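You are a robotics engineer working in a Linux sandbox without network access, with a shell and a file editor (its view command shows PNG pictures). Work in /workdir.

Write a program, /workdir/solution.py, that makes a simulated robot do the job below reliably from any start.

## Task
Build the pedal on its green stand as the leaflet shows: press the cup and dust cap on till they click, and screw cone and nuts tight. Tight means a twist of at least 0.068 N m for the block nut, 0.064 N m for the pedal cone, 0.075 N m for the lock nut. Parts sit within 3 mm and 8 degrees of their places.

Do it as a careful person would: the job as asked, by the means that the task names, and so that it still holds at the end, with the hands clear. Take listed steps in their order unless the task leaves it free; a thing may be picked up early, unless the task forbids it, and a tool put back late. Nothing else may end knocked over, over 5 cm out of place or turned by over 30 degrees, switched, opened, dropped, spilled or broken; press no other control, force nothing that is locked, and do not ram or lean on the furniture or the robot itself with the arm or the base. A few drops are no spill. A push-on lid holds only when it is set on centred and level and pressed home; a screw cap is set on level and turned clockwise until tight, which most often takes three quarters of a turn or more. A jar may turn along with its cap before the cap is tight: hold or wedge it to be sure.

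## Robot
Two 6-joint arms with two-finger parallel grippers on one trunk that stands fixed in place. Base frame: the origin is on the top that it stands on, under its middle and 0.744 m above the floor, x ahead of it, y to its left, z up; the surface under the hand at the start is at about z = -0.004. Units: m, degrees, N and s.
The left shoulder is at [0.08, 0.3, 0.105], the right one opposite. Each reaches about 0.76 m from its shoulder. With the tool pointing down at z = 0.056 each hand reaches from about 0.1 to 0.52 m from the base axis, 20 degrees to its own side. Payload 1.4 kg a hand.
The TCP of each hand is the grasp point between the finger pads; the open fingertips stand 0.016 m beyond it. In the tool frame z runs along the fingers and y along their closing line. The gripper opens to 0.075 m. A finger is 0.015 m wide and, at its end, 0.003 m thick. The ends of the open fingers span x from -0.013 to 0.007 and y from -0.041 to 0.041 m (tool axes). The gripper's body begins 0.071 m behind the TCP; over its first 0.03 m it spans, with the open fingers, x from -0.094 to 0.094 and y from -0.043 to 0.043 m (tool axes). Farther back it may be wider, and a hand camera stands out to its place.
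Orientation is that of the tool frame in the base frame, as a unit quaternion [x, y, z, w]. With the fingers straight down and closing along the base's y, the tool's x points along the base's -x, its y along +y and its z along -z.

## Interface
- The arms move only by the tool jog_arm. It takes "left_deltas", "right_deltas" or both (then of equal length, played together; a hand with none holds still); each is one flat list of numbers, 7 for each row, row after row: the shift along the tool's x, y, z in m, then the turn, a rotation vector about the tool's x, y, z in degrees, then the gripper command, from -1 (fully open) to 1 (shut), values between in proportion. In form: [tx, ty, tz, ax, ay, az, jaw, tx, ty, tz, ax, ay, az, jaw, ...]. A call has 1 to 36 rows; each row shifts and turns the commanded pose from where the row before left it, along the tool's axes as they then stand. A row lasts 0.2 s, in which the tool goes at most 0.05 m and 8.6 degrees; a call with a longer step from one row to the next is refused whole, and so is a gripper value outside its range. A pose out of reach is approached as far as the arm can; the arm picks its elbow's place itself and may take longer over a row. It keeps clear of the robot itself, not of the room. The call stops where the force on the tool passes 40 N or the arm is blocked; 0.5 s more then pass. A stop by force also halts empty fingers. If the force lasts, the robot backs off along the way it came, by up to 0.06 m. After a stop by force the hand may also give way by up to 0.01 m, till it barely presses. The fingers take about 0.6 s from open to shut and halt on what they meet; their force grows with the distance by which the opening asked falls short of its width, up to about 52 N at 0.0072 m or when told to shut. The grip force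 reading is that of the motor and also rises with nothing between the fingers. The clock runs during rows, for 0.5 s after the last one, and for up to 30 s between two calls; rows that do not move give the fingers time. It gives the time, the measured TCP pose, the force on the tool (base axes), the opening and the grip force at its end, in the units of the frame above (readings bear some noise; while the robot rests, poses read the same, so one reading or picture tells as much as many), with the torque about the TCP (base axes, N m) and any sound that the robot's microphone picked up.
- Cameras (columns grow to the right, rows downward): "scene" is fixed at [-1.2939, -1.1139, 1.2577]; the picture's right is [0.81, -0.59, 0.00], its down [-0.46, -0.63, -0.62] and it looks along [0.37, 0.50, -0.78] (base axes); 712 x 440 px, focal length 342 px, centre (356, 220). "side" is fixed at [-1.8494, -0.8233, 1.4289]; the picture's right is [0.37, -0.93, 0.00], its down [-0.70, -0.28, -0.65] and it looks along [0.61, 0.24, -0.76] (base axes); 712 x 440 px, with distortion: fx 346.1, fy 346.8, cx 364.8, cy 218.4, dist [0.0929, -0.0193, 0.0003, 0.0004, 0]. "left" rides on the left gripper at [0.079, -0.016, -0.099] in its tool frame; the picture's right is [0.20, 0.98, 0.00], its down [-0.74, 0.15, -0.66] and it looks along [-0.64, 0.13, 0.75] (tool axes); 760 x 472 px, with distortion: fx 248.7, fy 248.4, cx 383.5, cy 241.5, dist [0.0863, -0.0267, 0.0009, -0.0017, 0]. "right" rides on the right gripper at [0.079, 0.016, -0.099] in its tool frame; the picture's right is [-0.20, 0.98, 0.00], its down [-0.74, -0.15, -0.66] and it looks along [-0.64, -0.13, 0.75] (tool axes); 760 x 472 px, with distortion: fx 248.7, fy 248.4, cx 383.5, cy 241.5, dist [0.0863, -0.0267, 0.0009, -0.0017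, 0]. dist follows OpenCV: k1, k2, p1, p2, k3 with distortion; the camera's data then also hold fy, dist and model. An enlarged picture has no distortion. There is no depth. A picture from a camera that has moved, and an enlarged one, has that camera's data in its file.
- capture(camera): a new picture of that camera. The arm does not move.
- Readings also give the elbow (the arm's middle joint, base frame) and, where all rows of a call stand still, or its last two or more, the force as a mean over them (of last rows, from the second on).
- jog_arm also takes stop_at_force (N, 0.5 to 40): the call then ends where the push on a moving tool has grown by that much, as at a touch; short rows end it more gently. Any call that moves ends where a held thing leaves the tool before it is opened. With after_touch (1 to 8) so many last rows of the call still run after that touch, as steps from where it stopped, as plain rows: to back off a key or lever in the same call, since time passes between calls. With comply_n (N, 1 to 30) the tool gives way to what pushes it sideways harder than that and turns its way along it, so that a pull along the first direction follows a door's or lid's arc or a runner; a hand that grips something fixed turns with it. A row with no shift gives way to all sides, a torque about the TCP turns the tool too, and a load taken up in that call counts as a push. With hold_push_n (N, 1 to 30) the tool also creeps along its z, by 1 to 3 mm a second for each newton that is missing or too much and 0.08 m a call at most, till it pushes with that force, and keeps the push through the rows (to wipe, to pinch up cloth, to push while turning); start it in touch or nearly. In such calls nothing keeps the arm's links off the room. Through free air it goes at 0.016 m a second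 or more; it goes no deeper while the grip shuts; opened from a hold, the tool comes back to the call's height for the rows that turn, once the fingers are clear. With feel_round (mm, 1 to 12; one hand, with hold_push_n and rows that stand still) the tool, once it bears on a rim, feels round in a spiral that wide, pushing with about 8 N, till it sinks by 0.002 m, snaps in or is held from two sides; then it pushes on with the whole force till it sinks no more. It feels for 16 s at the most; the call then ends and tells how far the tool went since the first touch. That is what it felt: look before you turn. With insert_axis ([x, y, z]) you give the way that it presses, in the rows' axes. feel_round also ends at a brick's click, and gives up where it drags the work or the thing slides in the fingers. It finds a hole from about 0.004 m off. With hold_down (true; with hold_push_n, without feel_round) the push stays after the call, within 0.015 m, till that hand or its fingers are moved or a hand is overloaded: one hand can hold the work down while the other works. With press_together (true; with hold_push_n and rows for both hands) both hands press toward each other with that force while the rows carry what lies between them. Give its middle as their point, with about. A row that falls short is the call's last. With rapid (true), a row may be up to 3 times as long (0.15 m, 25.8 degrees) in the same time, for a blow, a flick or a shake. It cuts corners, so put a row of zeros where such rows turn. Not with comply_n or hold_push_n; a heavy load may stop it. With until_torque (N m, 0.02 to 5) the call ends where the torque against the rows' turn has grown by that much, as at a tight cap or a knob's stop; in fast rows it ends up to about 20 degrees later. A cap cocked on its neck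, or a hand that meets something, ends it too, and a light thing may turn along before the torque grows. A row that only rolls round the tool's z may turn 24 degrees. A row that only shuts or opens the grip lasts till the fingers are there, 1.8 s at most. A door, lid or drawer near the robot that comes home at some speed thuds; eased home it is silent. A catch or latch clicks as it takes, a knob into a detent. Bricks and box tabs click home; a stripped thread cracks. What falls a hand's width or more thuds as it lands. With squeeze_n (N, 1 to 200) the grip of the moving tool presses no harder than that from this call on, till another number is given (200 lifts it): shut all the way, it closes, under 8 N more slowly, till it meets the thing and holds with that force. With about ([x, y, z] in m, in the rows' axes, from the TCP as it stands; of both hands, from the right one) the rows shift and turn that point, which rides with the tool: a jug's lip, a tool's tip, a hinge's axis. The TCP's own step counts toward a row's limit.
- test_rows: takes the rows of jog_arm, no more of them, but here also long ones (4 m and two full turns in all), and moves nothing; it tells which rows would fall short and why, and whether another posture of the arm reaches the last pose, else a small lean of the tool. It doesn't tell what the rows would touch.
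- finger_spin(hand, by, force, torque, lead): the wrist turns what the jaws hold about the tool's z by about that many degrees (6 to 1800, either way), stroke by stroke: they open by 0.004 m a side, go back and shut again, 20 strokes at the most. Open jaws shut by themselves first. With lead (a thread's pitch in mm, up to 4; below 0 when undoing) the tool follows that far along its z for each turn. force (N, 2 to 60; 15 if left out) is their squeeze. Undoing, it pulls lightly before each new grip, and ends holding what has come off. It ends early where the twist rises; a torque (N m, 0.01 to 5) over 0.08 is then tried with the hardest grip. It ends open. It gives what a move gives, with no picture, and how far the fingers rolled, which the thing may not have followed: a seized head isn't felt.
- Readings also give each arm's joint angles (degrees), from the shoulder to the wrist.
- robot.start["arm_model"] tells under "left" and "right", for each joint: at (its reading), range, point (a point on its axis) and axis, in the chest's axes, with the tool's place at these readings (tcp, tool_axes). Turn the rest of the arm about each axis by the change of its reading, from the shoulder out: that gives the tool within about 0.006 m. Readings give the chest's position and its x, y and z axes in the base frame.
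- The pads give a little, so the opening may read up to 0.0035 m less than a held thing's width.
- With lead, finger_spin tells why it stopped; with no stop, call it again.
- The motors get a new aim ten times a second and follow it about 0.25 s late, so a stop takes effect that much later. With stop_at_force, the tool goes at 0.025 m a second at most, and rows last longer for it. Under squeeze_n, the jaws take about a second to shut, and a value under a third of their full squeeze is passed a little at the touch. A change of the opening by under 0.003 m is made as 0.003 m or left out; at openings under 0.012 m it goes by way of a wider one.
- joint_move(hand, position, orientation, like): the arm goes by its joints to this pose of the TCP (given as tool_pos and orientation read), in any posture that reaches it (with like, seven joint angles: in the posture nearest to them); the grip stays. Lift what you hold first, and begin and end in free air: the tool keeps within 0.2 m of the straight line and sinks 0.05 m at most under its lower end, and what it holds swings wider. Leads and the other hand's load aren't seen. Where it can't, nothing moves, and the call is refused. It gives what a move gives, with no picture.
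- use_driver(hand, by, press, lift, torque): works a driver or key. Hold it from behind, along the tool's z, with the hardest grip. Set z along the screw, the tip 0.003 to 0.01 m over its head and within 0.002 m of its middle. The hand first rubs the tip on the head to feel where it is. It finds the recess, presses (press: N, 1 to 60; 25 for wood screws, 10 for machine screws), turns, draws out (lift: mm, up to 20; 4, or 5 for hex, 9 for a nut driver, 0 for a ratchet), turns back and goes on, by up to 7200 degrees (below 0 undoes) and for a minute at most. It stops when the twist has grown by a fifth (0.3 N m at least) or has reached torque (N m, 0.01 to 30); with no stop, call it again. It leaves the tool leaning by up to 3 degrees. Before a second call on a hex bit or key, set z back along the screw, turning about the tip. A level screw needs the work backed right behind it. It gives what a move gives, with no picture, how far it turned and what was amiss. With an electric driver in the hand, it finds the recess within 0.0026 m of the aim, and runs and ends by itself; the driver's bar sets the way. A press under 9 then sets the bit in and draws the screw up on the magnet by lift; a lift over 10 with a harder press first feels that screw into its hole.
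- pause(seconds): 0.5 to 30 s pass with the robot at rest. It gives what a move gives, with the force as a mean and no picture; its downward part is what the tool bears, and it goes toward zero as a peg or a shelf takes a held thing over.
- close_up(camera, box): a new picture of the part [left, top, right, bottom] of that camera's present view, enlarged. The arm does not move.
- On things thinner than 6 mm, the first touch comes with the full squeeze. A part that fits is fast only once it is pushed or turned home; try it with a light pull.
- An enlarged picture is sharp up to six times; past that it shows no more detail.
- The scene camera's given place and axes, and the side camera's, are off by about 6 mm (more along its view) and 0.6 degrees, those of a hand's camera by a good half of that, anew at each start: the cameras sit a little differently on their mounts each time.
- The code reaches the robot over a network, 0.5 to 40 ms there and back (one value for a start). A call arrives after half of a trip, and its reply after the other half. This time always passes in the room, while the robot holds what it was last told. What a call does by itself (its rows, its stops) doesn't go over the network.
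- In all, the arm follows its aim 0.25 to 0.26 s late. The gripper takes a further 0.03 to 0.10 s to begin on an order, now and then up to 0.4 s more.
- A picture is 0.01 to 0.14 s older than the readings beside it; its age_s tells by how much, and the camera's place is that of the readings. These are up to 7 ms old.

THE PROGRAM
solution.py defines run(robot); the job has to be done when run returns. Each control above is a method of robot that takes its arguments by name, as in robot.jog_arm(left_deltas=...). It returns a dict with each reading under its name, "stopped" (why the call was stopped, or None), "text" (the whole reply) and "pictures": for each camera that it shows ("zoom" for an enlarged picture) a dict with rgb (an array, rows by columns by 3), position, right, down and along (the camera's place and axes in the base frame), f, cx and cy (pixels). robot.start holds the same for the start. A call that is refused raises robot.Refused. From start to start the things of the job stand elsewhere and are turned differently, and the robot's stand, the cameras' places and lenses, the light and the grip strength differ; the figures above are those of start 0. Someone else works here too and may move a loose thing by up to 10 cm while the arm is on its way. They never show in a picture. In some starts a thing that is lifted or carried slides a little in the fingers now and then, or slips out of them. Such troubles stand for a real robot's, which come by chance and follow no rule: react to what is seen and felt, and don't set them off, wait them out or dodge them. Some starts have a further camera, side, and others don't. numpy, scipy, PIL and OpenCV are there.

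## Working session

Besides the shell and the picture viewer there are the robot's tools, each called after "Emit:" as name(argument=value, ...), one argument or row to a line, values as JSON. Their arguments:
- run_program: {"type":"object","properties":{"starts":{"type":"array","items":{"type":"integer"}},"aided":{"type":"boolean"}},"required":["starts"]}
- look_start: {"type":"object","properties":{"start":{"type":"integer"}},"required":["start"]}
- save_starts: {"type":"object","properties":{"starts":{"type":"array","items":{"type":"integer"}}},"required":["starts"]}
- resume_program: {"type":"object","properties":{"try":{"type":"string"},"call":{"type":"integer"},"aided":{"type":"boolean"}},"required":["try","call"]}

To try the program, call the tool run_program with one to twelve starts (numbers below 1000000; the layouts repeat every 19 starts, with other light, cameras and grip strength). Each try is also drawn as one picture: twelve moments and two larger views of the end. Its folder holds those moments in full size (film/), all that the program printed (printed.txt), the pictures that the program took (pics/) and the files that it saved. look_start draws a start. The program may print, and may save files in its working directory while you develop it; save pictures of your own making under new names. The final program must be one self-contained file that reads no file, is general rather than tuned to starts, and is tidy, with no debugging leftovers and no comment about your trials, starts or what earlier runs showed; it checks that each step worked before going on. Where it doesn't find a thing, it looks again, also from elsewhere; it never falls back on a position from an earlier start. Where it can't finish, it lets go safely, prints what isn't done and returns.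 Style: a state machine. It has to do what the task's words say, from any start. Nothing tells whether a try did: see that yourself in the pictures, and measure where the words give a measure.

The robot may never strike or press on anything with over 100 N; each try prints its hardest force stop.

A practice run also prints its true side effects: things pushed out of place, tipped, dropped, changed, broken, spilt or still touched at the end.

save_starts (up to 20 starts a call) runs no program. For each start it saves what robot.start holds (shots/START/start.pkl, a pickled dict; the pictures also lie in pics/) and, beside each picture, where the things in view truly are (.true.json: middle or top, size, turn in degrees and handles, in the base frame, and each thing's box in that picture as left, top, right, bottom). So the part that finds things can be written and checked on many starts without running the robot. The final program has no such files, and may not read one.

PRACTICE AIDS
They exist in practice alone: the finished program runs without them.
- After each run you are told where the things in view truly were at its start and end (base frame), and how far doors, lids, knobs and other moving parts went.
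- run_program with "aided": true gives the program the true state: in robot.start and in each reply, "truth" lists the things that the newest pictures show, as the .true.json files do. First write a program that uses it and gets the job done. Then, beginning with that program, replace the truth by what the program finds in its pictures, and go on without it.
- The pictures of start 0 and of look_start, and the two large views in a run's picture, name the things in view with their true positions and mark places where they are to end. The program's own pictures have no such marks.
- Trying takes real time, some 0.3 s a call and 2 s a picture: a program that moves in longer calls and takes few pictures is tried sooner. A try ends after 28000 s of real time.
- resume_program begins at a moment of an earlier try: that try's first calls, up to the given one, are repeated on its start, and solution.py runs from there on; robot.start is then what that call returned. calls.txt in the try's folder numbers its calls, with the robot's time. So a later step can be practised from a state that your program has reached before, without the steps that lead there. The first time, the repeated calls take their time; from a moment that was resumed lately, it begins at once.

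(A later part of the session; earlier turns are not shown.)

```bash
cd /workdir && cat src/d_view.py src/e_kin.py src/f_arm.py
```

```text
from c_kit import *


# ---------------------------------------------------------------- pictures

class Camera:
    """A lens at a pose, with the bodies that stand in its way."""

    def __init__(self, picture, frame, blockers=()):
        self.frame = frame
        self.blockers = list(blockers)
        self.focal = np.array([picture["f"], picture.get("fy", picture["f"])], float)
        self.centre = np.array([picture["cx"], picture["cy"]], float) - 0.5
        self.dist = np.array(picture.get("dist", np.zeros(5)), float)
        self.size = np.array(picture["rgb"].shape[1::-1])

    @property
    def eye(self):
        return self.frame[:3, 3]

    def moved(self, frame):
        result = copy.copy(self)
        result.frame, result.blockers = frame @ self.frame, placed(self.blockers, frame)
        return result

    def project(self, points):
        local = apply(inverse(self.frame), np.atleast_2d(points))
        x, y = (local[:, :2] / np.maximum(local[:, 2:], 1e-3)).T
        k1, k2, p1, p2, _ = self.dist
        r2 = np.minimum(x * x + y * y, 3.2)
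        radial = 1 + k1 * r2 + k2 * r2 * r2
        bent = np.c_[x * radial + 2 * p1 * x * y + p2 * (r2 + 2 * x * x),
                     y * radial + 2 * p2 * x * y + p1 * (r2 + 2 * y * y)]
        return np.where((r2 < 3.2)[:, None], bent, np.c_[x, y]) * self.focal + self.centre

    def rays(self, pixels):
        seen = ((np.atleast_2d(pixels) - self.centre) / self.focal).reshape(-1, 1, 2)
        flat = cv2.undistortPoints(seen, np.eye(3), self.dist).reshape(-1, 2)
        return unit(np.c_[flat, np.ones(len(flat))]) @ self.frame[:3, :3].T

    def inside(self, pixels, border=3):
        return ((pixels > border) & (pixels < self.size - 1 - border)).all(axis=1)

    def sees(self, points, border=3):
        return self.inside(self.project(points), border) & ~hidden(points, self.eye, self.blockers, 0.4 * MM)


class View(Camera):
    """One picture and the camera that took it."""
    BINS = 12

    def __init__(self, picture, frame, blockers=()):
        super().__init__(picture, frame, blockers)
        self.rgb = picture["rgb"]
        r, g, b = cv2.split(np.log(cv2.GaussianBlur(self.rgb.astype(np.float32), (0, 0), 0.9) + 25))
        self.tone = cv2.merge([(r + g + b) / 3, 1.2 * (r - b), 1.2 * (g - (r + b) / 2)])
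        self.slope_u = cv2.Sobel(self.tone, cv2.CV_32F, 1, 0, scale=1 / 8)
        self.slope_v = cv2.Sobel(self.tone, cv2.CV_32F, 0, 1, scale=1 / 8)
        strength = np.sqrt((self.slope_u[::4, ::4] ** 2 + self.slope_v[::4, ::4] ** 2).sum(axis=2))
        self.faint = max(0.012, 2.5 * float(np.percentile(strength, 40)))
        self._maps = {}

    def sample(self, image, pixels):
        return cv2.remap(image, pixels.astype(np.float32), None, cv2.INTER_LINEAR, borderMode=cv2.BORDER_REPLICATE)

    def trace(self, points, tangents):
        """Where edge points show, and the edges' normals there."""
        pixels = self.project(points)
        along = unit(self.project(points + 0.1 * MM * tangents) - pixels)
        return pixels, np.c_[-along[:, 1], along[:, 0]]

    def outline(self, bodies):
        points, tangents = visible_edges(bodies, self.eye, self.blockers)
        keep = self.inside(self.project(points))
        return points[keep], tangents[keep]

    def nearest_edges(self, pixels, normals, reach, stride):
        """For each point, how far along its normal the likeliest edge lies, and how clear it is (0 to 1)."""
        steps = np.arange(-np.ceil(reach) - 1, np.ceil(reach) + 2)
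        grid = pixels[:, None] + steps[None, :, None] * normals[:, None]
        aside = stride * normals[:, None, ::-1] * (1, -1)  # three samples along an edge even out a thread's teeth
        su, sv = (sum(self.sample(slope, grid + k * aside) for k in (-1, 0, 1)) / 3 for slope in (self.slope_u, self.slope_v))
        nu, nv = normals[:, 0, None, None], normals[:, 1, None, None]
        across = ((su * nu + sv * nv) ** 2).sum(axis=2)
        along = ((sv * nu - su * nv) ** 2).sum(axis=2)
        clear = (across / (across + 6 * along + self.faint ** 2))[:, 1:-1]
        height = np.sqrt(across)
        before, here, after = height[:, :-2], height[:, 1:-1], height[:, 2:]
        peak = (here >= before) & (here > after)
        offset = steps[1:-1] + np.where(peak, 0.5 * (before - after) / np.minimum(before - 2 * here + after, -1e-9), 0)
        best = np.argmax(peak * clear * here ** 0.3 * np.exp(-0.7 * (offset / reach) ** 2), axis=1)
        rows = np.arange(len(pixels))
        return offset[rows, best], (peak * clear)[rows, best]

    def edge_maps(self, cell):
        """For each edge direction, how clearly such an edge shows near each cell of the picture."""
        if cell not in self._maps:
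            uu, vv, uv = ((a * b).sum(axis=2) for a, b in ((self.slope_u, self.slope_u), (self.slope_v, self.slope_v),
                                                           (self.slope_u, self.slope_v)))
            maps = []
            for angle in np.arange(self.BINS) * np.pi / self.BINS:
                c, s = float(np.cos(angle)), float(np.sin(angle))
                across = c * c * uu + s * s * vv + 2 * c * s * uv
                clear = across / (across + 6 * (uu + vv - across) + 3 * self.faint ** 2)
                clear = cv2.dilate(cv2.blur(clear, (3, 3)), np.ones((cell + 1 | 1,) * 2, np.uint8))
                maps.append(cv2.GaussianBlur(clear, (0, 0), cell / 2)[::cell, ::cell])
            self._maps[cell] = np.array(maps)
        return self._maps[cell]

    def slide(self, bodies, reach, cell, count=1):
        """The best (score, shift in pixels) pairs for the bodies' outline slid over the picture."""
        points, tangents = self.outline(bodies)
        if len(points) < 10:
            return []
        keep = np.linspace(0, len(points) - 1, min(len(points), 220)).astype(int)
        pixels, normals = self.trace(points[keep], tangents[keep])
        span = int(np.ceil(reach / cell))
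        maps = np.pad(self.edge_maps(cell), ((0, 0), (span, span + 1), (span, span + 1)), constant_values=0.1)
        bins = np.round(np.arctan2(normals[:, 1], normals[:, 0]) * self.BINS / np.pi).astype(int) % self.BINS
        weights = np.bincount(bins // 2, minlength=self.BINS)[bins // 2] ** -0.5
        total = np.zeros((2 * span + 1,) * 2, np.float32)
        for (u, v), k, weight in zip(np.round(pixels / cell).astype(int), bins, weights / weights.sum()):
            total += np.float32(weight) * maps[k, v:v + 2 * span + 1, u:u + 2 * span + 1]
        squares = np.linspace(-1, 1, 2 * span + 1, dtype=np.float32) ** 2
        total -= 0.06 * (squares[:, None] + squares)
        rows, columns = np.nonzero(total >= cv2.dilate(total, np.ones((5, 5), np.uint8)))
        order = np.argsort(-total[rows, columns])[:count]
        return [(float(total[rows[i], columns[i]]), cell * np.array([columns[i] - span, rows[i] - span])) for i in order]


@dataclass(eq=False)
class Fit:
    """A pose found in pictures: score is the share of its count edge points that show, info what they tell of it."""
    frame: np.ndarray
    score: float = 0.0
    info: np.ndarray = None
    count: int = 1
    expected: np.ndarray = None
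    doubt: np.ndarray = None
    surprise: float = 0.0

    @property
    def merit(self):
        return self.score - self.surprise / min(self.count, 120)


def fit_edges(views, bodies, frame, covariance, expected=None, reaches=(8, 5, 3, 2)):
    """Moves the bodies' frame until their outline lies on the pictures' edges; covariance is that of expected."""
    expected = frame if expected is None else expected
    prior = np.linalg.inv(covariance + 1e-14 * np.eye(6))
    info, hits = None, []
    for reach in reaches:
        back = inverse(frame)
        outlines = [(view, *view.outline(placed(bodies, frame))) for view in views]
        outlines = [(view, p, t) for view, p, t in outlines if len(p) >= 6]
        if not outlines:
            return Fit(frame)
        per_mm = np.mean([view.focal[0] * MM / norm(p.mean(axis=0) - view.eye) for view, p, _ in outlines])
        outlines = [(view, apply(back, p), t @ frame[:3, :3]) for view, p, t in outlines]
        noise = np.hypot(0.5, 0.09 * per_mm)
        reach = max(reach, 3 * noise)
        for _ in range(2):
            rows, offsets, clears = [], [], []
            for view, own_points, own_tangents in outlines:
                points = apply(frame, own_points)
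                pixels, normals = view.trace(points, own_tangents @ frame[:3, :3].T)
                offset, clear = view.nearest_edges(pixels, normals, reach, 0.3 * per_mm)
                pull = np.stack([((view.project(points + 1e-5 * axis) - pixels) * normals).sum(axis=1) * 1e5
                                 for axis in np.eye(3)], axis=1)
                rows.append(np.c_[pull, np.cross(points - frame[:3, 3], pull)])
                offsets.append(offset)
                clears.append(clear)
            rows, offset, clear = np.vstack(rows), np.concatenate(offsets), np.concatenate(clears)
            drift, step = difference(frame, expected), np.zeros(6)
            trust = min(0.5, 35 / len(offset)) / noise ** 2
            for width in (reach, 0.7 * reach, 0.5 * reach):
                weight = trust * clear ** 2 / (1 + ((offset - rows @ step) / width) ** 2) ** 2
                info = rows.T @ (rows * weight[:, None])
                step = np.linalg.solve(info + prior, rows.T @ (weight * offset) - prior @ drift)
            hits = clear * np.exp(-0.5 * ((offset - rows @ step) / (1 + noise)) ** 2)
            frame = nudged(frame, step)
    drift = difference(frame, expected)
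    return Fit(frame, float(np.mean(hits)), info, len(hits), expected, covariance, float(drift @ prior @ drift))


def swung(view, frame, anchor, shift):
    """The frame turned about the camera so that the point anchor shows shift pixels farther on."""
    before, after = unit(anchor - view.eye), view.rays(view.project(anchor) + shift)[0]
    axis = np.cross(before, after)
    return turned(frame, unit(axis) * np.arcsin(min(1.0, norm(axis))), view.eye)
from d_view import *


# ---------------------------------------------------------------- kinematics

def sweep(change):
    """About how far any part of an arm goes at most when its joints turn by change."""
    return float(np.abs(change) @ (0.45, 0.45, 0.35, 0.22, 0.17, 0.14))


class Linkage:
    """One arm's joints as the robot's model gives them. Angles in radians."""
    JOINTS = [0, 1, 3, 4, 5, 6]
    BALANCE = np.array([1, 1, 1, 0.25, 0.25, 0.25])

    def __init__(self, start, side):
        model = start["arm_model"][side]
        chest = pose(start["chest position"], Rotation.from_matrix(np.transpose(start["chest axes"])).as_matrix())
        self.rest = np.array(model["at"])[self.JOINTS] * DEG
        self.limits = np.array(model["range"])[self.JOINTS] * DEG
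        self.points = apply(chest, np.array(model["point"])[self.JOINTS])
        self.axes = unit(np.array(model["axis"])[self.JOINTS]) @ chest[:3, :3].T
        self.tool = chest @ pose(model["tcp"], Rotation.from_matrix(np.transpose(model["tool_axes"])).as_matrix())

    def chain(self, angles):
        """The tool's pose, a point on each joint's axis, and how each link has turned from its rest."""
        turns, points, shift = [np.eye(3)], np.empty((6, 3)), np.zeros(3)
        for i in range(6):
            points[i] = turns[i] @ self.points[i] + shift
            turns.append(turns[i] @ rotation(self.axes[i] * (angles[i] - self.rest[i])))
            shift = points[i] - turns[-1] @ self.points[i]
        return pose(shift, turns[-1]) @ self.tool, points, np.array(turns)

    def forward(self, angles):
        return self.chain(angles)[0]

    def jacobian(self, angles):
        tool, points, turns = self.chain(angles)
        axes = np.einsum("ijk,ik->ij", turns[:6], self.axes)
        return tool, np.vstack([np.cross(axes, tool[:3, 3] - points).T, axes.T])

    def solve(self, goal, seed):
        """Joint angles near seed for a tool pose, whatever the joints' limits; None if the arm is too short."""
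        angles = np.array(seed, float)
        for _ in range(25):
            tool, jacobian = self.jacobian(angles)
            error, jacobian = difference(goal, tool) * self.BALANCE, jacobian * self.BALANCE[:, None]
            if norm(error) < 1e-5:
                return angles
            step = np.linalg.solve(jacobian.T @ jacobian + 1e-5 * np.eye(6), jacobian.T @ error)
            angles += step * min(1.0, 0.5 / np.abs(step).max())
        return None

    def margin(self, angles):
        if angles is None:
            return -np.pi
        return float(min((angles - self.limits[:, 0]).min(), (self.limits[:, 1] - angles).min()))

    def read(self, reply, side):
        """The motors' angles, from the joint readings and the finer reading of the tool's pose together."""
        angles = np.array(reply[side + "_joint angles"])[self.JOINTS] * DEG
        told = pose(reply[side + "_tool_pos"], Rotation.from_quat(reply[side + "_orientation"]).as_matrix())
        tool, jacobian = self.jacobian(angles)
        weight = np.repeat([1 / (0.1 * MM), 1 / (0.06 * DEG)], 3)
        jacobian = jacobian * weight[:, None]
        return angles + np.linalg.solve(jacobian.T @ jacobian + np.eye(6) / (0.06 * DEG) ** 2,
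                                        jacobian.T @ (weight * difference(told, tool)))

    def bent(self, flaws, frame=HERE):
        """A copy that stands at frame and is nudged by one row of flaws at each joint and at the tool."""
        result = copy.deepcopy(self)
        for i, pivot in enumerate([*self.points, self.tool[:3, 3]]):
            frame = frame @ nudged(pose(pivot), flaws[i]) @ pose(-pivot)
            if i < 6:
                result.points[i], result.axes[i] = apply(frame, pivot), frame[:3, :3] @ self.axes[i]
        result.tool = frame @ self.tool
        return result

    def likely_flaws(self):
        """The covariance of the flaws of a light arm."""
        blocks = [spread(20 * MM, np.array([1.5, 1.5, 4]) * DEG)]
        for link, axis in zip(np.diff(self.points, axis=0), self.axes[1:]):
            blocks.append(spread(0.5 * MM, 0.6 * DEG) + block_diag(np.outer(link, link) * 0.02 ** 2,
                                                                   np.outer(axis, axis) * (2.2 * DEG) ** 2))
        return block_diag(*blocks, spread(3 * MM, 0.5 * DEG))

    def calibrated(self, sightings):
        """The bent copy that best explains the sightings: (motor angles, true tool pose, its covariance)."""
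        prior, flaws = np.linalg.inv(self.likely_flaws()), np.zeros((7, 6))
        for _ in range(5):
            linkage, normal, pull = self.bent(flaws), prior.copy(), -prior @ flaws.ravel()
            for angles, seen, covariance in sightings:
                tool, points, turns = linkage.chain(angles)
                rows = np.hstack([lever(tool[:3, 3] - pivot) @ np.kron(np.eye(2), turn)
                                  for pivot, turn in zip([*points, tool[:3, 3]], turns)])
                weighted = np.linalg.solve(covariance, rows).T
                normal += weighted @ rows
                pull += weighted @ difference(seen, tool)
            flaws = flaws + np.linalg.solve(normal, pull).reshape(7, 6)
        return self.bent(flaws)
from e_kin import *


# ---------------------------------------------------------------- one arm

class Setback(Exception):
    """A step that did not work out and may be tried again."""


class Arm:
    """Moves one arm to true poses, in spite of its friction and of the flaws in its readings."""
    WIDEST = 75 * MM
    HIGH = np.array([0, -20, 80, 85, 90, 0]) * DEG
    PARKED = np.array([18, -20, 80, 85, 90, 0]) * DEG
    STEP_SCATTER = np.array([0.12, 0.25, 0.25, 0.15, 0.15, 0.15]) * DEG
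    SLACK = spread(0.7 * MM, 0.12 * DEG)
    STIFFNESS = np.array([80, 80, 80, 10, 10, 10])
    LIMIT_MARGIN = 2 * DEG
    MOST_LAG = 3.5 * DEG

    def __init__(self, robot, side):
        self.robot, self.side = robot, side
        self.outward = 1 if side == "left" else -1
        self.told = self.drawn = self.real = Linkage(robot.start, side)
        self.sightings = []
        self.slack = np.zeros(6)
        self.travelled = 0.0
        self.lag = np.outer([-1, 1], [0.35, 0.6, 0.8, 0.9, 0.65, 0.65]) * DEG
        self.opening = self.WIDEST
        self.part = self.twin = self.way_out = None
        self.sounds = []
        self._take(robot.start)
        self.aim, self.adrift = self.angles, True
        self.lens = robot.start["pictures"][side]
        self.told_eye = apply(inverse(self.hand), self.lens["position"])
        axes = Rotation.from_matrix(np.transpose([self.lens[k] for k in ("right", "down", "along")])).as_matrix()
        self.mount = pose(np.array([79, -16 * self.outward, -99]) * MM, self.hand[:3, :3].T @ axes)
        self.links = [Shape(50).lathe([(radius, -radius), (radius, norm(link) / MM + radius)])
                      for radius, link in zip(LINK_RADII, np.diff(self.told.points[1:5], axis=0))]

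    def _take(self, reply):
        self.reply = reply
        self.angles = self.told.read(reply, self.side)
        self.width = reply[self.side + "_gripper_width"]
        self.sounds += [str(reply["heard"])] if reply.get("heard") else []

    # where it is

    @property
    def hand(self):
        return nudged(self.real.forward(self.angles), self.slack)

    @property
    def foot(self):
        return self.real.points[0]

    def reach(self, hand, seed=None):
        """The motor angles for a true pose of the hand, or None."""
        if seed is None:
            seed = np.array([0, 20, 85, 45, 90, 0]) * DEG
            wrist = apply(hand, np.array([-44, 0, -166]) * MM)
            seed[0] = wrap(heading(self.real.forward(seed)[:3, 3] - self.foot) - heading(wrist - self.foot))
            seed[5] = -heading(self.real.forward(seed)[:3, :3].T @ hand[:3, 0])
        angles = self.real.solve(nudged(hand, -self.slack), seed)
        return angles if self.real.margin(angles) > self.LIMIT_MARGIN else None

    def hand_bodies(self, hand, width):
        fingers = [(shape, hand @ pose(EY * side * width / 2)) for side, shape in FINGERS.items()]
        return [*fingers, (PALM, hand), (CAMERA_CASE, hand @ self.mount)]

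    def load(self, hand):
        return [(self.part.shape, hand @ self.part.frame)] if self.part else []

    def link_bodies(self, angles, linkage=None):
        points = (linkage or self.real).chain(angles)[1]
        return [(shape, pose(a, upright(b - a))) for shape, a, b in zip(self.links, points[1:], points[2:])]

    def bodies(self, angles=None):
        hand, angles = (self.hand, self.angles) if angles is None else (self.real.forward(angles), angles)
        return self.hand_bodies(hand, self.width) + self.link_bodies(angles) + self.load(hand)

    def told_gap(self, angles, twin_angles, enough):
        """The gap between the arms as the robot itself reckons it. It cuts short any move that would close this gap."""
        return clearance(*(arm.hand_bodies(arm.told.forward(at), 0)[2:] + arm.link_bodies(at, arm.told)
                           for arm, at in ((self, angles), (self.twin, twin_angles))), enough)

    def learn(self, angles, camera, information):
        """Takes in where the camera truly is at these motor angles; information is that of its pose."""
        to_hand = lever((camera @ inverse(self.mount))[:3, 3] - camera[:3, 3])
        covariance = to_hand @ np.linalg.inv(information + np.eye(6)) @ to_hand.T + self.SLACK
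        self.sightings.append((angles, camera, covariance))
        self.recalibrate()

    def recalibrate(self):
        self.real = self.drawn.calibrated([(angles, camera @ inverse(self.mount), covariance)
                                           for angles, camera, covariance in self.sightings])
        self.slack = np.zeros(6)

    # moving

    def steps(self, path):
        """The shifts and turns, in the tool's axes, that take the commanded pose along the motor angles of path."""
        frames = [self.told.forward(angles) for angles in (self.aim, *path)]
        return np.array([difference(inverse(a) @ b, HERE) for a, b in itertools.pairwise(frames)]) / np.repeat([1, DEG], 3)

    def allows(self, path):
        """Whether the robot would follow the path without giving way to its own body."""
        steps = self.steps(path[::-1][::len(path) // 36 + 1][::-1])
        rows = np.c_[steps, np.zeros(len(steps))].ravel().tolist()
        text = self.robot.test_rows(**{self.side + "_deltas": rows})["text"]  # DEV
        if "every row" not in text: trace("  !! test_rows", text[-200:], path[-1] / DEG)  # DEV
        return "would meet" not in text  # DEV
        return "would meet" not in self.robot.test_rows(**{self.side + "_deltas": rows})["text"]

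    def command(self, aims, openings=None, **options):
        """Sends the motors through aims, a row or more for each. Tells why the call stopped early, if it did."""
        rows = []
        for aim, opening in zip(aims, [self.opening] * len(aims) if openings is None else openings):
            aim = np.clip(aim, self.told.limits[:, 0] + 0.5 * DEG, self.told.limits[:, 1] - 0.5 * DEG)
            for count in itertools.count(1):
                steps = self.steps(np.linspace(self.aim, aim, count + 1)[1:])
                if (np.linalg.norm(steps.reshape(-1, 2, 3), axis=2) < (48 * MM, 8.3)).all():
                    break
            jaw = np.clip(1 - 2 * opening / self.WIDEST, -1, 1)
            rows += [[*step, jaw] for step in steps]
            self.travelled += sweep(aim - self.aim) + 0.1 * MM
            self.aim, self.opening = aim, opening
        for first in range(0, len(rows), 36):
            deltas = {self.side + "_deltas": np.ravel(rows[first:first + 36]).tolist()}
            self._take(self.robot.jog_arm(**deltas, **options))
            if self.reply["stopped"]:
                self.twin._take(self.reply)
                for arm in (self, self.twin):
                    arm.aim, arm.adrift = arm.angles, True
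                return self.reply["stopped"]
        return None

    def leading(self, path):
        """Aims that lead each joint along path by the lag that its friction causes, and each joint's last way."""
        aims, way = [], np.zeros(6)
        for before, angles in zip([self.angles, *path], path):
            way = np.clip(way + (angles - before) / (0.04 * DEG), -1, 1)
            aims.append(angles + (self.lag[0] * (1 - way) + self.lag[1] * (1 + way)) / 2)
        return aims, way

    def drive(self, path, free=True):
        """Goes through the motor angles of path; in free air it learns the joints' lag from where it ends."""
        aims, way = self.leading(path)
        brisk = sweep(path[-1] - [self.angles, *path][-2]) > 15 * MM
        stopped = self.command(aims + aims[-1:] * (3 if brisk and free else 1))
        if stopped:
            raise Setback(f"the {self.side} arm was stopped: {stopped}")
        if free and np.abs(self.aim - self.angles).max() > self.MOST_LAG:
            self.rest()
            if np.abs(self.aim - self.angles).max() > self.MOST_LAG:
                trace("  short", self.aim / DEG, self.angles / DEG)  # DEV
                self.aim, self.adrift = self.angles, True
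                raise Setback(f"the {self.side} arm has fallen short")
        lag = self.aim - self.angles
        for joint in np.nonzero(free & (np.abs(way) == 1) & (np.abs(lag) < 2.2 * DEG))[0]:
            row = int(way[joint] > 0)
            self.lag[row, joint] += np.clip(0.2 * (lag[joint] - self.lag[row, joint]), -0.07 * DEG, 0.07 * DEG)

    def line(self, start, end, seed, pace):
        """Motor angles that take the hand straight from start to end by pace a row, or None."""
        twist, path = difference(end, start), []
        count = int(max(norm(twist[:3]), 0.15 * norm(twist[3:])) / pace) + 1
        for k in range(1, count + 1):
            path.append(self.reach(nudged(start, twist * k / count), path[-1] if path else seed))
            if path[-1] is None:
                return None
        return path

    def glide(self, hand, pace=10 * MM, free=True):
        path = self.line(self.hand, hand, self.angles, pace)
        if path is None or free and sweep(path[-1] - self.angles) > 25 * MM and not self.allows(path):
            raise Setback(f"the {self.side} arm cannot reach")
        self.drive(path, free)

    def nudge(self, hand, point, weights, free=True):
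        """One small move toward a pose, by those joints that spoil least with their scatter at the point."""
        carry = weights @ lever(point - self.hand[:3, 3])
        error, effects = carry @ difference(hand, self.hand), carry @ self.real.jacobian(self.angles)[1]
        choices = []
        for used in itertools.product((0, 1), repeat=6):
            columns = effects * used
            step = np.linalg.solve(columns.T @ columns + 1e-5 * np.eye(6), columns.T @ error)
            if any(used):
                choices.append((norm(columns @ step - error) ** 2 + norm(columns * self.STEP_SCATTER) ** 2, step))
        self.drive([self.angles + min(choices, key=lambda choice: choice[0])[1]], free)

    def miss(self, hand, point, weights):
        return norm(weights @ lever(point - self.hand[:3, 3]) @ difference(hand, self.hand))

    def settle(self, hand, point, weights, tolerance, tries=6):
        for _ in range(tries):
            if self.miss(hand, point, weights) < tolerance:
                break
            self.nudge(hand, point, weights)

    def rest(self):
        self._take(self.robot.pause(seconds=0.5))

    def let_go(self, opening):
        """Eases the joints, so that the hand does not spring aside, and opens the fingers."""
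        eased = self.leading([self.angles])[0][0]
        self.command([eased] * 3, [self.opening, opening, opening])

    def back_out(self):
        """Leaves a tight place along the straight way by which the hand came in."""
        if self.way_out:
            way, end = self.way_out
            lengths = np.arange((end - self.hand[:3, 3]) @ way, 0, -4 * MM)
            path = next(filter(None, (self.line(self.hand, shifted(self.hand, length * way), self.angles, 8 * MM)
                                      for length in lengths)), None)
            if path:
                self.drive(path, free=False)
            self.way_out = None

    def take_bearings(self):
        """In free air, makes the robot's commanded pose agree with the aim that is kept here."""
        if self.adrift:
            frame = self.told.forward(self.aim)
            with contextlib.suppress(self.robot.Refused):
                self._take(self.robot.joint_move(hand=self.side, position=frame[:3, 3].tolist(),
                                                 orientation=Rotation.from_matrix(frame[:3, :3]).as_quat().tolist(),
                                                 like=np.insert(self.aim / DEG, 2, 0).tolist()))
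                self.adrift = False

    def set_opening(self, opening, **options):
        if opening != self.opening or options:
            self.command([self.aim] * 2, [opening] * 2, **options)

    def holds(self, width):
        return -4 * MM < self.width - width < 0.16 * width + 0.5 * MM

    # seeing

    def camera(self, hand=None, blockers=()):
        hand = self.hand if hand is None else hand
        return Camera(self.lens, hand @ self.mount, [*self.hand_bodies(hand, self.width)[:3], *blockers])

    def faces(self, points):
        camera = self.camera()
        return camera.inside(camera.project(points)).any() and norm(points.mean(axis=0) - camera.eye) < 0.33

    def _picture(self, points, border):
        if points is None:
            return self.robot.capture(camera=self.side)["pictures"][self.side]
        camera = self.camera()
        pixels = np.clip(camera.project(points), 0, camera.size)
        low, high = pixels.min(axis=0), pixels.max(axis=0)
        size = camera.size * np.clip(((high - low + 2 * border) / camera.size).max(), 1 / 6, 0.7)
        corner = np.clip((low + high - size) / 2, 0, camera.size - size)
        return self.robot.close_up(camera=self.side, box=[int(v) for v in (*corner, *(corner + size))])["pictures"]["zoom"]

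    def look(self, points=None, blockers=(), border=12):
        """A picture with the arm at rest, enlarged around the points if any are given."""
        for _ in range(3):
            picture = self._picture(points, border)
            if norm(apply(self.told.forward(self.angles), self.told_eye) - picture["position"]) < 0.6 * MM:
                break
            trace("   crept", (apply(self.told.forward(self.angles), self.told_eye) - picture["position"]) / MM)  # DEV
            self.rest()
        camera = self.camera(blockers=blockers)
        return View(picture, camera.frame, camera.blockers)
```

```bash
cd /workdir && cat src/g_find.py src/h_cell.py src/i_gauge.py
```

```text
from f_arm import *


# ---------------------------------------------------------------- finding things in pictures

def on_level(view, pixels, height):
    """Where the rays through the pixels come down to a height; far away for those that do not."""
    rays = view.rays(pixels)
    return view.eye + rays * (height - view.eye[2]) / np.minimum(rays[:, 2:], -0.01)


def camera_doubt(view, frame, shift, turn):
    """The covariance that a doubt about the camera's pose gives to a frame in its view."""
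    carry = lever(frame[:3, 3] - view.eye)
    return carry @ spread(shift, turn) @ carry.T


def best_fit(view, bodies, guesses, reach, doubt, tries=3, middle=None):
    """Slides each guessed frame over the picture by up to reach pixels, and fits the likeliest places."""
    middle = bodies[0][0].middle if middle is None else middle
    pixels = max(shape.radius for shape, _ in bodies) * view.focal[0] / norm(apply(guesses[0], middle) - view.eye)
    cell = int(np.clip(round(pixels / 35), 2, 4))
    places = [(score, guess, swung(view, guess, apply(guess, middle), shift)) for guess in guesses
              for score, shift in view.slide(placed(bodies, guess), reach, cell, tries)]
    places.sort(key=lambda place: -place[0])
    fits = [fit_edges([view], bodies, frame, doubt(guess), guess, (2.5 * cell, 2 * cell, 4, 3, 2))
            for _, guess, frame in places[:tries]]
    best = max(fits, key=lambda fit: fit.merit, default=Fit(guesses[0]))
    if best.score == 0:
        return best
    loosened = fit_edges([view], bodies, best.frame, doubt(best.expected), best.expected, (7 * cell, 4 * cell, 2 * cell, 4, 2))
    return max(best, loosened, key=lambda fit: fit.merit)


def find_stand(view):
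    """The best fit of the stand to the greenest patches of a picture whose camera is placed in the base frame."""
    green = cv2.medianBlur(view.tone[..., 2] - 0.3 * view.tone[..., 1], 5)
    usual, most = np.percentile(green, [80, 99.9])
    best = Fit(HERE)
    for share in (0.5, 0.7, 0.3):
        mask = (green > usual + share * (most - usual)).astype(np.uint8)
        mask = cv2.morphologyEx(mask, cv2.MORPH_CLOSE, np.ones((7, 7), np.uint8))
        _, _, stats, centres = cv2.connectedComponentsWithStats(mask)
        for area, centre in zip(stats[1:, cv2.CC_STAT_AREA], centres[1:]):
            spot = on_level(view, centre, 25 * MM)[0]
            distance = norm(spot - view.eye)
            if norm(spot) < 0.7 and 0.0015 < area * (distance / view.focal[0]) ** 2 < 0.06 and best.score < 0.55:
                guesses = [pose(view.eye + scale * (spot - view.eye) - 20 * MM * EZ, rotation(EZ * yaw * DEG))
                           for scale in (0.86, 0.93, 1, 1.07, 1.15) for yaw in range(0, 180, 12)]
                fit = best_fit(view, [(STAND, HERE)], guesses, 24, lambda f: camera_doubt(view, f, 40 * MM, 8 * DEG), 8)
                if fit.score > best.score and view.sees(apply(fit.frame, STAND.points)).mean() > 0.6:
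                    best = fit
    return best


def find_leaflet(views):
    """The best fit of the leaflet's bright sheet on either long side of the board."""
    low, high = LEAFLET_SHEET * MM
    share = np.linspace(-0.9, 0.9, 8)
    across, up = np.r_[share, share, [-1] * 8, [1] * 8], np.r_[[-1] * 8, [1] * 8, share, share]
    rims = [np.c_[across * 0.21 * scale, (low + high + np.outer(up * scale, high - low)) / 2] for scale in (0.94, 1.06)]
    depths = np.arange(0.17, 0.35, 0.008)
    spots = np.array(list(itertools.product(np.arange(-0.3, 0.3, 0.008), [*depths, *-depths], [TABLE_LEVEL])))
    guesses = []
    for side, yaw in itertools.product((-1, 1), np.arange(-24, 25, 3) * DEG):
        axes, places = rotation(EZ * (yaw + (side < 0) * np.pi)), spots[spots[:, 1] * side > 0]
        contrast = np.zeros(len(places))
        for view in views:
            inner, outer = (view.project((places[:, None] + rim @ axes.T).reshape(-1, 3)) for rim in rims)
            shown = (view.inside(inner) & view.inside(outer)).reshape(len(places), -1)
            inner, outer = (view.sample(view.tone[..., 0], p.reshape(len(places), -1, 2)) for p in (inner, outer))
            contrast += (np.clip(inner - outer, -0.4, 0.4) * shown).sum(axis=1)
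        guesses.append((contrast.max(), pose(places[contrast.argmax()], axes)))
    frame = max(guesses, key=lambda guess: guess[0])[1]
    return fit_edges(views, [(LEAFLET, HERE)], frame, spread(np.array([15, 15, 2]) * MM, np.array([0.3, 0.3, 4]) * DEG))


def find_mount(arm):
    """Where the camera sits on the hand, from its pictures of the fingers at several openings."""
    normal, pull, count = np.linalg.inv(spread(4 * MM, 0.05 * DEG)), np.zeros(6), 0
    for opening in np.array([16, 30, 48, 75]) * MM:
        arm.set_opening(opening)
        hand, fingers = arm.hand, arm.hand_bodies(HERE, arm.width)[:2]
        view = arm.look(np.vstack([apply(hand @ own, shape.points) for shape, own in fingers]), border=8)
        view.frame, view.blockers = arm.mount, []
        guesses = [pose(along * MM * arm.mount[:3, 2]) for along in (-6, -3, 0, 3, 6)]
        guesses = [pose(guess[:3, 3] + swung(view, HERE, np.zeros(3), shift)[:3, 3]) for guess in guesses
                   for _, shift in view.slide(placed(fingers, guess), 0.08 * view.focal[0], 3)]
        fit = max((fit_edges([view], fingers, guess, spread(20 * MM, 0.05 * DEG), HERE, (12, 8, 5, 3, 2))
                   for guess in guesses), key=lambda fit: fit.score)
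        trace("  mount", opening, round(fit.score, 2), (fit.frame[:3, 3] / MM).round(2))  # DEV
        if fit.score > 0.45:
            normal, pull, count = normal + fit.info, pull + fit.info @ difference(fit.frame, HERE), count + 1
    return inverse(nudged(HERE, np.linalg.solve(normal, pull))) @ arm.mount if count > 1 else None
from g_find import *


# ---------------------------------------------------------------- the workplace

class Cell:
    """Both arms and all that they must keep clear of. Poses are in the board's frame, whose origin is under the stand."""
    BERTH = 20 * MM
    STAND_POINTS = np.array([(0, 0, 165), (55, 40, 19), (55, -40, 19), (-55, 40, 19), (-55, -40, 19)]) * MM
    POSTURE_RANGE = (-25, -30, 40, 10, 45, -100), (100, 60, 140, 85, 135, 100)

    def __init__(self, robot):
        self.arms = [Arm(robot, "left"), Arm(robot, "right")]
        self.arms[0].twin, self.arms[1].twin = self.arms[::-1]
        self.board = HERE
        self.furniture = []
        self.parts = [Part(step.kind) for step in STEPS]
        self.random = np.random.default_rng(0)
        self.postures = self.random.uniform(*self.POSTURE_RANGE, (12000, 6)) * DEG
        self.setbacks = 0
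        self._hands = {}

    @property
    def floor(self):
        return [(TABLE, self.board), (BOARD, self.board)]

    def peg(self, step):
        return self.board @ pose(np.array(step.peg) * MM)

    def small_things(self, without=()):
        """The stand, the parts that no hand holds, and the bare pegs."""
        lying = [part for part in self.parts if part.frame is not None and part.holder is None]
        pegs = [pose(self.peg(step)[:3, 3] * (1, 1, 0)) for step in STEPS]
        return [(STAND, HERE), *((part.shape, part.frame) for part in lying if part not in without),
                *((PEG, peg) for peg in pegs if all(norm(part.frame[:2, 3] - peg[:2, 3]) > 12 * MM for part in lying))]

    def things(self, without=()):
        return self.floor + self.furniture + self.small_things(without)

    def heard(self, *words):
        return any(word in sound for arm in self.arms for sound in arm.sounds for word in words)

    def hush(self):
        for arm in self.arms:
            arm.sounds.clear()

    def hands(self, arm):
        """The hand's pose in each of the sample postures."""
        if arm not in self._hands:
            self._hands[arm] = np.array([arm.real.forward(angles) for angles in self.postures])
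        return self._hands[arm]

    def room(self, arm, angles, enough, also=()):
        """The room, up to enough, that an arm has to the known things, and over the height of any loose thing."""
        frame, links = arm.real.forward(angles), arm.link_bodies(angles)
        hand = arm.hand_bodies(frame, arm.width) + arm.load(frame)
        obstacles = [*self.things(), *arm.twin.bodies(), *also]
        half = clearance(links, obstacles, arm.told_gap(angles, arm.twin.angles, enough / 2))
        return np.array([clearance(hand, [*obstacles, links[0]], 2 * half), clearance(hand, [(CLUTTER, HERE)], enough)])

    def passable(self, arm, route):
        ends = [(angles, self.room(arm, angles, self.BERTH)) for angles in (route[0], route[-1])]
        for start, end in zip(route, route[1:]):
            between = np.linspace(start, end, int(sweep(end - start) / (15 * MM)) + 2)[1:]
            for angles in self.random.permutation(between):
                needed = np.min([room - 2 * MM + 0.06 * sweep(angles - at) for at, room in ends], axis=0)
                if (self.room(arm, angles, self.BERTH) < np.minimum(needed, self.BERTH)).any():
                    return False
        return True

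    def routes(self, arm, goal):
        """Ways through joint space from where the arm is to goal: the shorter ones first, or after a setback the higher."""
        def raised(angles, share):
            return angles + share * np.r_[0, (arm.HIGH - angles)[1:]]

        shares = [(0, 0), (0.25, 0), (0, 0.25), (0.25, 0.25), (0.6, 0.25), (0.25, 0.6), (0.6, 0.6), (1, 1)]
        for first, second in shares[::-1] if self.setbacks % 2 else shares:
            yield [arm.angles, raised(arm.angles, first), raised(goal, second), goal]
        for _ in range(150):
            stops = [raised(end, self.random.random()) + self.random.normal(0, 10 * DEG, 6) for end in (arm.angles, goal)]
            if all(arm.real.margin(angles) > arm.LIMIT_MARGIN for angles in stops):
                yield [arm.angles, *stops, goal]

    def go_to_any(self, arm, goals):
        """Takes the arm to the first of a few goals to which there is a free way, and tells whether there was one."""
        for goal in itertools.islice(goals, 6):
            for route in itertools.islice((route for route in self.routes(arm, goal) if self.passable(arm, route)), 5):
                path = [angles for start, end in itertools.pairwise(route)
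                        for angles in np.linspace(start, end, int(sweep(end - start) / (45 * MM)) + 2)[1:]]
                if arm.allows(path):
                    arm.take_bearings()
                    arm.slack = np.zeros(6)
                    arm.drive(path)
                    arm.take_bearings()
                    return True
        return False

    def travel(self, arm, goal):
        if not self.go_to_any(arm, [goal]):
            raise Setback(f"the {arm.side} arm has no free way")

    def make_room(self, descent):
        self.park(descent.arm.twin, [descent.above, descent.below])

    def enter(self, descent):
        """Takes an arm to the start of a descent, and notes that as its way out."""
        arm = descent.arm
        self.travel(arm, descent.above)
        arm.way_out = descent.way, arm.hand[:3, 3]

    def viewpoints(self, arm, points, cost, blockers, berth=1.5 * BERTH, also=()):
        """Free postures from which the arm's camera sees the points, by the cost of the camera's offset from them."""
        cameras = self.hands(arm) @ arm.mount
        offsets = cameras[:, :3, 3] - np.mean(points, axis=0)
        x, y, z = np.einsum("ijk,ij->ki", cameras[:, :3, :3], -offsets)
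        ahead = np.nonzero((np.abs(x) < 0.75 * z) & (y > -0.7 * z) & (y < 0.1 * z))[0]
        for angles in self.postures[ahead[np.argsort(cost(offsets[ahead], self.postures[ahead]))]]:
            if arm.camera(arm.real.forward(angles), blockers).sees(points, 15).all() \
                    and self.room(arm, angles, berth, also).min() >= berth:
                yield angles

    def look(self, arm, points=None, without=(), **options):
        """A picture in which all but the shapes and parts in without count as standing in the way."""
        blockers = [body for body in self.things(without) + arm.twin.bodies() if body[0] not in without]
        return arm.look(points, blockers, **options)

    # getting to know the place

    def raise_arms(self):
        self._hands.clear()
        for arm in self.arms:
            arm.real = arm.told
            if arm.command([np.r_[np.clip(arm.angles[0], 0, arm.PARKED[0]), arm.HIGH[1:]]]):
                raise Setback(f"the {arm.side} arm cannot rise")
            arm.take_bearings()

    def glances(self, arm):
        """Pictures from high up, turning farther toward the middle each time."""
        for swing, roll in ((15, -45), (40, 0), (45, -40), (70, 0), (10, 0)):
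            whim = self.random.uniform(-3, 3, 6) * (2, 1, 1, 0, 2, 3) * min(self.setbacks, 2)
            arm.drive([arm.HIGH + (whim + (swing, 0, 0, 0, 0, roll)) * DEG])
            yield arm.look()

    def find_board(self):
        """Sets the board's frame, with y toward the leaflet, and places both arms in it."""
        half_turn, board = pose(axes=rotation(EZ * np.pi)), None
        for arm in self.arms:
            seen = []
            for view in self.glances(arm):
                fit = find_stand(view)
                if fit.score > 0.48:
                    stand = fit_edges([view], [(STAND, HERE), (BOARD, HERE)], fit.frame, spread(20 * MM, 6 * DEG)).frame
                    board = levelled(stand) if board is None else board
                    stand = stand if stand[:3, 0] @ board[:3, 0] > 0 else stand @ half_turn
                    seen.append((arm.angles, view.moved(inverse(stand))))
                if len(seen) == 2:
                    break
            if not seen:
                raise Setback(f"the {arm.side} camera does not find the stand")
            if arm is self.arms[0]:
                leaflet = find_leaflet([view for _, view in seen])
                if leaflet.score < 0.4:
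                    raise Setback("the leaflet is not found")
                turn = HERE if leaflet.frame[1, 3] > 0 else half_turn
                board, seen = board @ turn, [(angles, view.moved(turn)) for angles, view in seen]
                self.furniture = [(LEAFLET, turn @ leaflet.frame), (WALL, HERE), (POLE, inverse(board))]
            arm.drawn, arm.sightings = arm.told.bent(np.zeros((7, 6)), inverse(board)), []
            for angles, view in seen:
                arm.learn(angles, view.frame, np.linalg.inv(spread(3 * MM, 0.4 * DEG)))
            arm.drive([arm.PARKED])

    def sight_stand(self, arm, reach):
        """A picture of the stand, which may show up to the angle reach off its place, and the stand's fit in it."""
        built = [part for part in self.parts if part.step and part.kind in (BLOCK, PLATE)]
        view = self.look(arm, STAND.corners, [STAND, BOARD, TABLE, *built], border=reach * arm.lens["f"])
        guesses = [turned(HERE, unit(STAND.middle - view.eye) * roll, STAND.middle) for roll in np.linspace(-reach, reach, 5)]
        bodies = [(STAND, HERE), *((part.shape, part.frame) for part in built)]
        fit = best_fit(view, bodies, guesses, reach * view.focal[0], lambda f: spread(50 * MM, 20 * DEG))
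        trace("  sight", view.n, arm.side, round(fit.score, 2), (difference(inverse(fit.frame) @ arm.hand, arm.hand) / np.repeat([MM, DEG], 3)).round(1))  # DEV
        return view, fit

    def follow_stand(self):
        """Looks whether the stand has moved on the board, and takes the frame of all poses along with it."""
        def cost(offsets, postures):
            known = np.min([np.linalg.norm(postures - angles, axis=1) for angles, _, _ in arm.sightings], axis=0)
            return 8 * np.abs(np.linalg.norm(offsets, axis=1) - 0.25) + known + 0.35 * np.linalg.norm(postures - arm.angles, axis=1)

        arm = min(self.arms, key=lambda arm: (arm.part is not None, norm(arm.hand[:2, 3])))
        self.park(arm.twin)
        for _ in range(2):
            if not self.go_to_any(arm, self.viewpoints(arm, self.STAND_POINTS, cost, self.furniture + arm.twin.bodies())):
                return
            near = self.sight_stand(arm, 5 * DEG)[1]
            fit = near if near.score > 0.4 else find_stand(arm.look())
            moved = pose(apply(fit.frame, 0.1 * EZ) * (1, 1, 0), rotation(EZ * wrap(heading(fit.frame[:3, 0]), np.pi)))
            trace("  stand moved", fit.score, difference(moved, HERE) / np.repeat([MM, DEG], 3))  # DEV
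            if fit.score > 0.4 and norm(difference(moved, HERE) / np.repeat([2.5 * MM, 0.7 * DEG], 3)) > 1:
                self.move_frame(inverse(moved))
            if fit is near:
                return

    def move_frame(self, change):
        self.board, self.furniture = change @ self.board, placed(self.furniture, change)
        for part in self.parts:
            if part.frame is not None and not (part.step or part.holder):
                part.frame = change @ part.frame
        for arm in self.arms:
            arm.drawn = arm.drawn.bent(np.zeros((7, 6)), change)
            arm.sightings = [(angles, change @ camera, covariance) for angles, camera, covariance in arm.sightings]
            arm.recalibrate()
        self._hands.clear()

    def calibrate(self, arm):
        """Views the stand from postures that differ as much as they can."""
        def cost(offsets, postures):
            novelty = np.min([np.linalg.norm(postures - angles, axis=1) for angles, _, _ in arm.sightings], axis=0)
            away = np.linalg.norm(postures - arm.angles, axis=1)
            return 8 * np.abs(np.linalg.norm(offsets, axis=1) - distance) - np.minimum(novelty, 1.2) + 0.35 * away

        for distance in np.r_[0.36, 0.33, 0.3, [0.25] * 8]:
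            berth = self.BERTH * np.interp(len(arm.sightings), (2, 6), (3.5, 1.5))
            blockers = self.furniture + arm.twin.bodies()
            if self.go_to_any(arm, self.viewpoints(arm, self.STAND_POINTS, cost, blockers, berth)):
                view, fit = self.sight_stand(arm, np.interp(len(arm.sightings), (2, 6), (7, 3)) * DEG)
                if fit.score > 0.48:
                    arm.learn(arm.angles, inverse(fit.frame) @ view.frame, lever(-view.eye).T @ fit.info @ lever(-view.eye))
        mount = find_mount(arm)
        if len(arm.sightings) < 9 or mount is None:
            raise Setback(f"the {arm.side} arm's camera has not seen enough")
        arm.mount = mount
        arm.recalibrate()
        del self._hands[arm]

    def park(self, arm, twin_postures=()):
        """Puts an arm up, and swings it aside if the other arm needs the room in one of its postures to come."""
        worker = [body for angles in twin_postures for body in arm.twin.bodies(angles)]
        goals = [np.r_[swing * DEG, arm.PARKED[1:]] for swing in (0, -25, -50, 45, 70)]
        goals = [arm.PARKED, *(goal for goal in goals if clearance(arm.bodies(goal), self.furniture, 50 * MM) >= 50 * MM)]
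        goals.sort(key=lambda goal: -clearance(arm.bodies(goal), worker, 80 * MM))
        if sweep(arm.angles - goals[0]) > 50 * MM and not self.go_to_any(arm, goals):
            raise Setback(f"the {arm.side} arm has no free way")
from h_cell import *


# ---------------------------------------------------------------- measuring

def slip(part, size):
    """The doubt about a held part that may have slid and turned between the pads."""
    carry, turn = lever(part.frame[:3, 3] - PAD), np.array([6, 9, 6] if part.kind.swivels else [1.2, 2, 1.2])
    return carry @ spread(size * np.array([1, 0.3, 1]) * MM, np.minimum(size * turn, 12) * DEG) @ carry.T


class Gauge:
    """A Kalman filter over the slack of both arms and the pose of one part, fed with close pictures."""
    SLACK = spread(1.5 * MM, 0.35 * DEG)
    PLAY = 0.09 * DEG
    JITTER = spread(0.06 * MM, 0.02 * DEG)
    RANGING = 0.025  # the share by which a thing's size in one picture may mislead about its distance
    PIVOTS = (0, -10, 10, -20, 20, -32, 32, -45, 45)
    TIPS = np.array([(0, 0, 165), (-26, 0, 148), (26, 0, 148), (-26, 0, 122), (26, 0, 122)]) * MM

    def __init__(self, cell):
        self.cell = cell
        self.covariance = block_diag(self.SLACK, self.SLACK, self.SLACK)
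        self.marks = {arm: -np.inf for arm in cell.arms}
        self.part = self.doubt = None

    def _slot(self, arm):
        return slice(0, 6) if arm is self.cell.arms[0] else slice(6, 12)

    def _carried(self, arm, frame):
        """How the state moves a frame that rides with an arm's hand."""
        rows = np.zeros((6, 18))
        if arm:
            rows[:, self._slot(arm)] = lever(frame[:3, 3] - arm.hand[:3, 3])
        return rows

    def _catch_up(self, part):
        """Allows for the arms' moves since the last picture, and for a new part or a new doubt about it."""
        if part and (part is not self.part or part.doubt is not self.doubt):
            self.covariance = block_diag(self.covariance[:12, :12], part.doubt)
        self.part = part
        for arm in self.cell.arms:
            slot, kept = self._slot(arm), np.exp((self.marks[arm] - arm.travelled) / (250 * MM))
            play = arm.real.jacobian(arm.angles)[1] * self.PLAY * (kept < 1)
            self.covariance[slot] *= kept
            self.covariance[:, slot] *= kept
            self.covariance[slot, slot] += (1 - kept ** 2) * self.SLACK + play @ play.T + self.JITTER
            self.marks[arm] = arm.travelled

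    def _fit(self, arm, view, bodies, guesses, rows):
        """Fits bodies at one of the guessed frames, which the state moves as rows tell."""
        view.frame = arm.hand @ arm.mount
        points = view.outline(placed(bodies, guesses[0]))[0]
        anchor = apply(inverse(guesses[0]), points.mean(axis=0)) if len(points) else bodies[0][0].middle
        doubt = rows @ self.covariance @ rows.T + self.JITTER / 10
        carry, sight = lever(guesses[0][:3, :3] @ anchor)[:3], apply(guesses[0], anchor) - view.eye
        reach = 3 * np.sqrt(np.linalg.eigvalsh(carry @ doubt @ carry.T)[-1]) / norm(sight)
        doubt[:3, :3] += np.outer(sight, sight) * self.RANGING ** 2
        fit = best_fit(view, bodies, guesses, min(6 + reach * view.focal[0], 150), lambda _: doubt, 3, anchor)
        self.told = "%.2f/%d %s" % (fit.score, fit.count, "" if fit.info is None else (carry @ difference(fit.frame, fit.expected) / MM).round(1))  # DEV
        return fit if fit.count >= 25 else Fit(fit.frame)

    def _absorb(self, fit, rows):
        gain = self.covariance @ rows.T @ inverse(fit.doubt)
        change = gain @ difference(fit.frame, fit.expected)
        self.covariance = self.covariance - gain @ (fit.doubt - inverse(inverse(fit.doubt) + fit.info)) @ gain.T
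        for arm in self.cell.arms:
            arm.slack = arm.slack + change[self._slot(arm)]
        self.part.frame = nudged(self.part.frame, change[12:])
        self.part.doubt = self.doubt = self.covariance[12:, 12:].copy()

    def _blockers(self, without):
        hands = [body for arm in self.cell.arms for body in arm.hand_bodies(arm.hand, arm.width)[:3]]
        return hands + [(part.shape, part.place) for part in self.cell.parts if part.frame is not None and part not in without]

    def _see_pedal(self, arm, view):
        built = [part for part in self.cell.parts if part.step and part.kind in (PLATE, CUP) and part is not self.part]
        bodies, rows = [(STAND, HERE), *((part.shape, part.frame) for part in built)], -self._carried(arm, HERE)
        view.blockers = self._blockers(built)
        fit = self._fit(arm, view, bodies, [HERE], rows)
        trace("   pedal", view.n, arm.side, self.told)  # DEV
        if fit.score > 0.35:
            self._absorb(fit, rows)
        elif fit.count > 100:
            self.loosen(arm, 0.7)

    def _see_part(self, arm, view, variations):
        part = self.part
        view.blockers = [(STAND, HERE), *self._blockers([part])]
        rows = self._carried(part.holder, part.place) - self._carried(arm, part.place)
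        rows[:, 12:] = np.kron(np.eye(2), part.holder.hand[:3, :3] if part.holder else np.eye(3))
        fit = self._fit(arm, view, [(part.shape, HERE)], [part.place @ each for each in variations], rows)
        trace("   part ", view.n, arm.side, self.told)  # DEV
        if part.holder and fit.score < 0.75 * max(part.kind.clarity, part.clarity.get(arm, 0)):
            fit = self._find_again(arm, view, rows, fit)
        if fit.score < 0.62 * part.kind.clarity:
            return False
        part.frame = part.frame @ inverse(part.place) @ fit.expected
        part.clarity[arm] = fit.score
        self._absorb(fit, rows)
        return True

    def _find_again(self, arm, view, rows, poor):
        """A clearly better fit than the poor one, for a held part that has slid or a hand that is off; else the poor one."""
        part, hand, kept = self.part, self.part.holder.hand, self.covariance
        self.covariance = kept + block_diag(*(4 * self.SLACK * (each is part.holder is not arm) for each in self.cell.arms),
                                            slip(part, 4))
        pivoted = [turned(part.place, hand[:3, 1] * turn * DEG, apply(hand, PAD)) for turn in self.PIVOTS]
        fit = self._fit(arm, view, [(part.shape, HERE)], pivoted, rows)
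        trace("   slid?", view.n, arm.side, self.told)  # DEV
        if fit.merit > poor.merit + 0.08 and (arm is part.holder or fit.merit > max(poor.merit + 0.15, 0.55)):
            return fit
        self.covariance = kept
        return poor

    def loosen(self, arm, size):
        """Adds to the doubt about where an arm is."""
        self._catch_up(self.part)
        self.covariance[self._slot(arm), self._slot(arm)] += size ** 2 * self.SLACK

    def inspect(self, arm, part, variations=(HERE,)):
        """Improves a part's pose with one arm's camera, and tells whether the part shows there."""
        self._catch_up(part)
        corners, slot = apply(part.place, part.shape.corners), self._slot(arm).start
        doubt = part.doubt[0, 0] + self.covariance[slot, slot] * (arm is not part.holder)
        view = arm.look(corners, border=arm.lens["f"] * (4 * MM + 3 * np.sqrt(doubt)) / norm(corners.mean(axis=0) - arm.camera().eye))
        return self._see_part(arm, view, variations)

    def measure(self, part, arms, variations=(HERE,)):
        """Improves the pose of a part on or over the pedal, and tells with which arms' cameras it shows."""
        self._catch_up(part)
        corners = apply(part.place, part.shape.corners[(part.shape.corners[:, 2] < 30 * MM) | bool(part.step)])
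        arms = [arm for arm in arms if arm.faces(corners)]
        views = {arm: arm.look(np.vstack([corners, self.TIPS]), border=15) for arm in arms}
        seen = []
        for arm in sorted(arms, key=lambda arm: arm is not part.holder):
            if arm is not part.holder:
                self._see_pedal(arm, views[arm])
            if self._see_part(arm, views[arm], variations):
                seen.append(arm)
        if part.holder in views:
            self._see_pedal(part.holder, views[part.holder])
        trace("  at", part.place[:3, 3] / MM, "lean", part.place[:2, 2] / DEG, "yaw", round(heading(part.place[:3, 0]) / DEG, 1), "in hand", part.frame[:3, 3] / MM, part.frame[:3, 2].round(3))  # DEV
        return seen

    def teach(self, arm):
        """Lets an arm's linkage take over what is known of its slack."""
        hand, carry, slot = arm.hand, lever(arm.camera().eye - arm.hand[:3, 3]), self._slot(arm)
        arm.learn(arm.angles, hand @ arm.mount, np.linalg.inv(carry @ self.covariance[slot, slot] @ carry.T))
        arm.slack = difference(hand, arm.real.forward(arm.angles))
```

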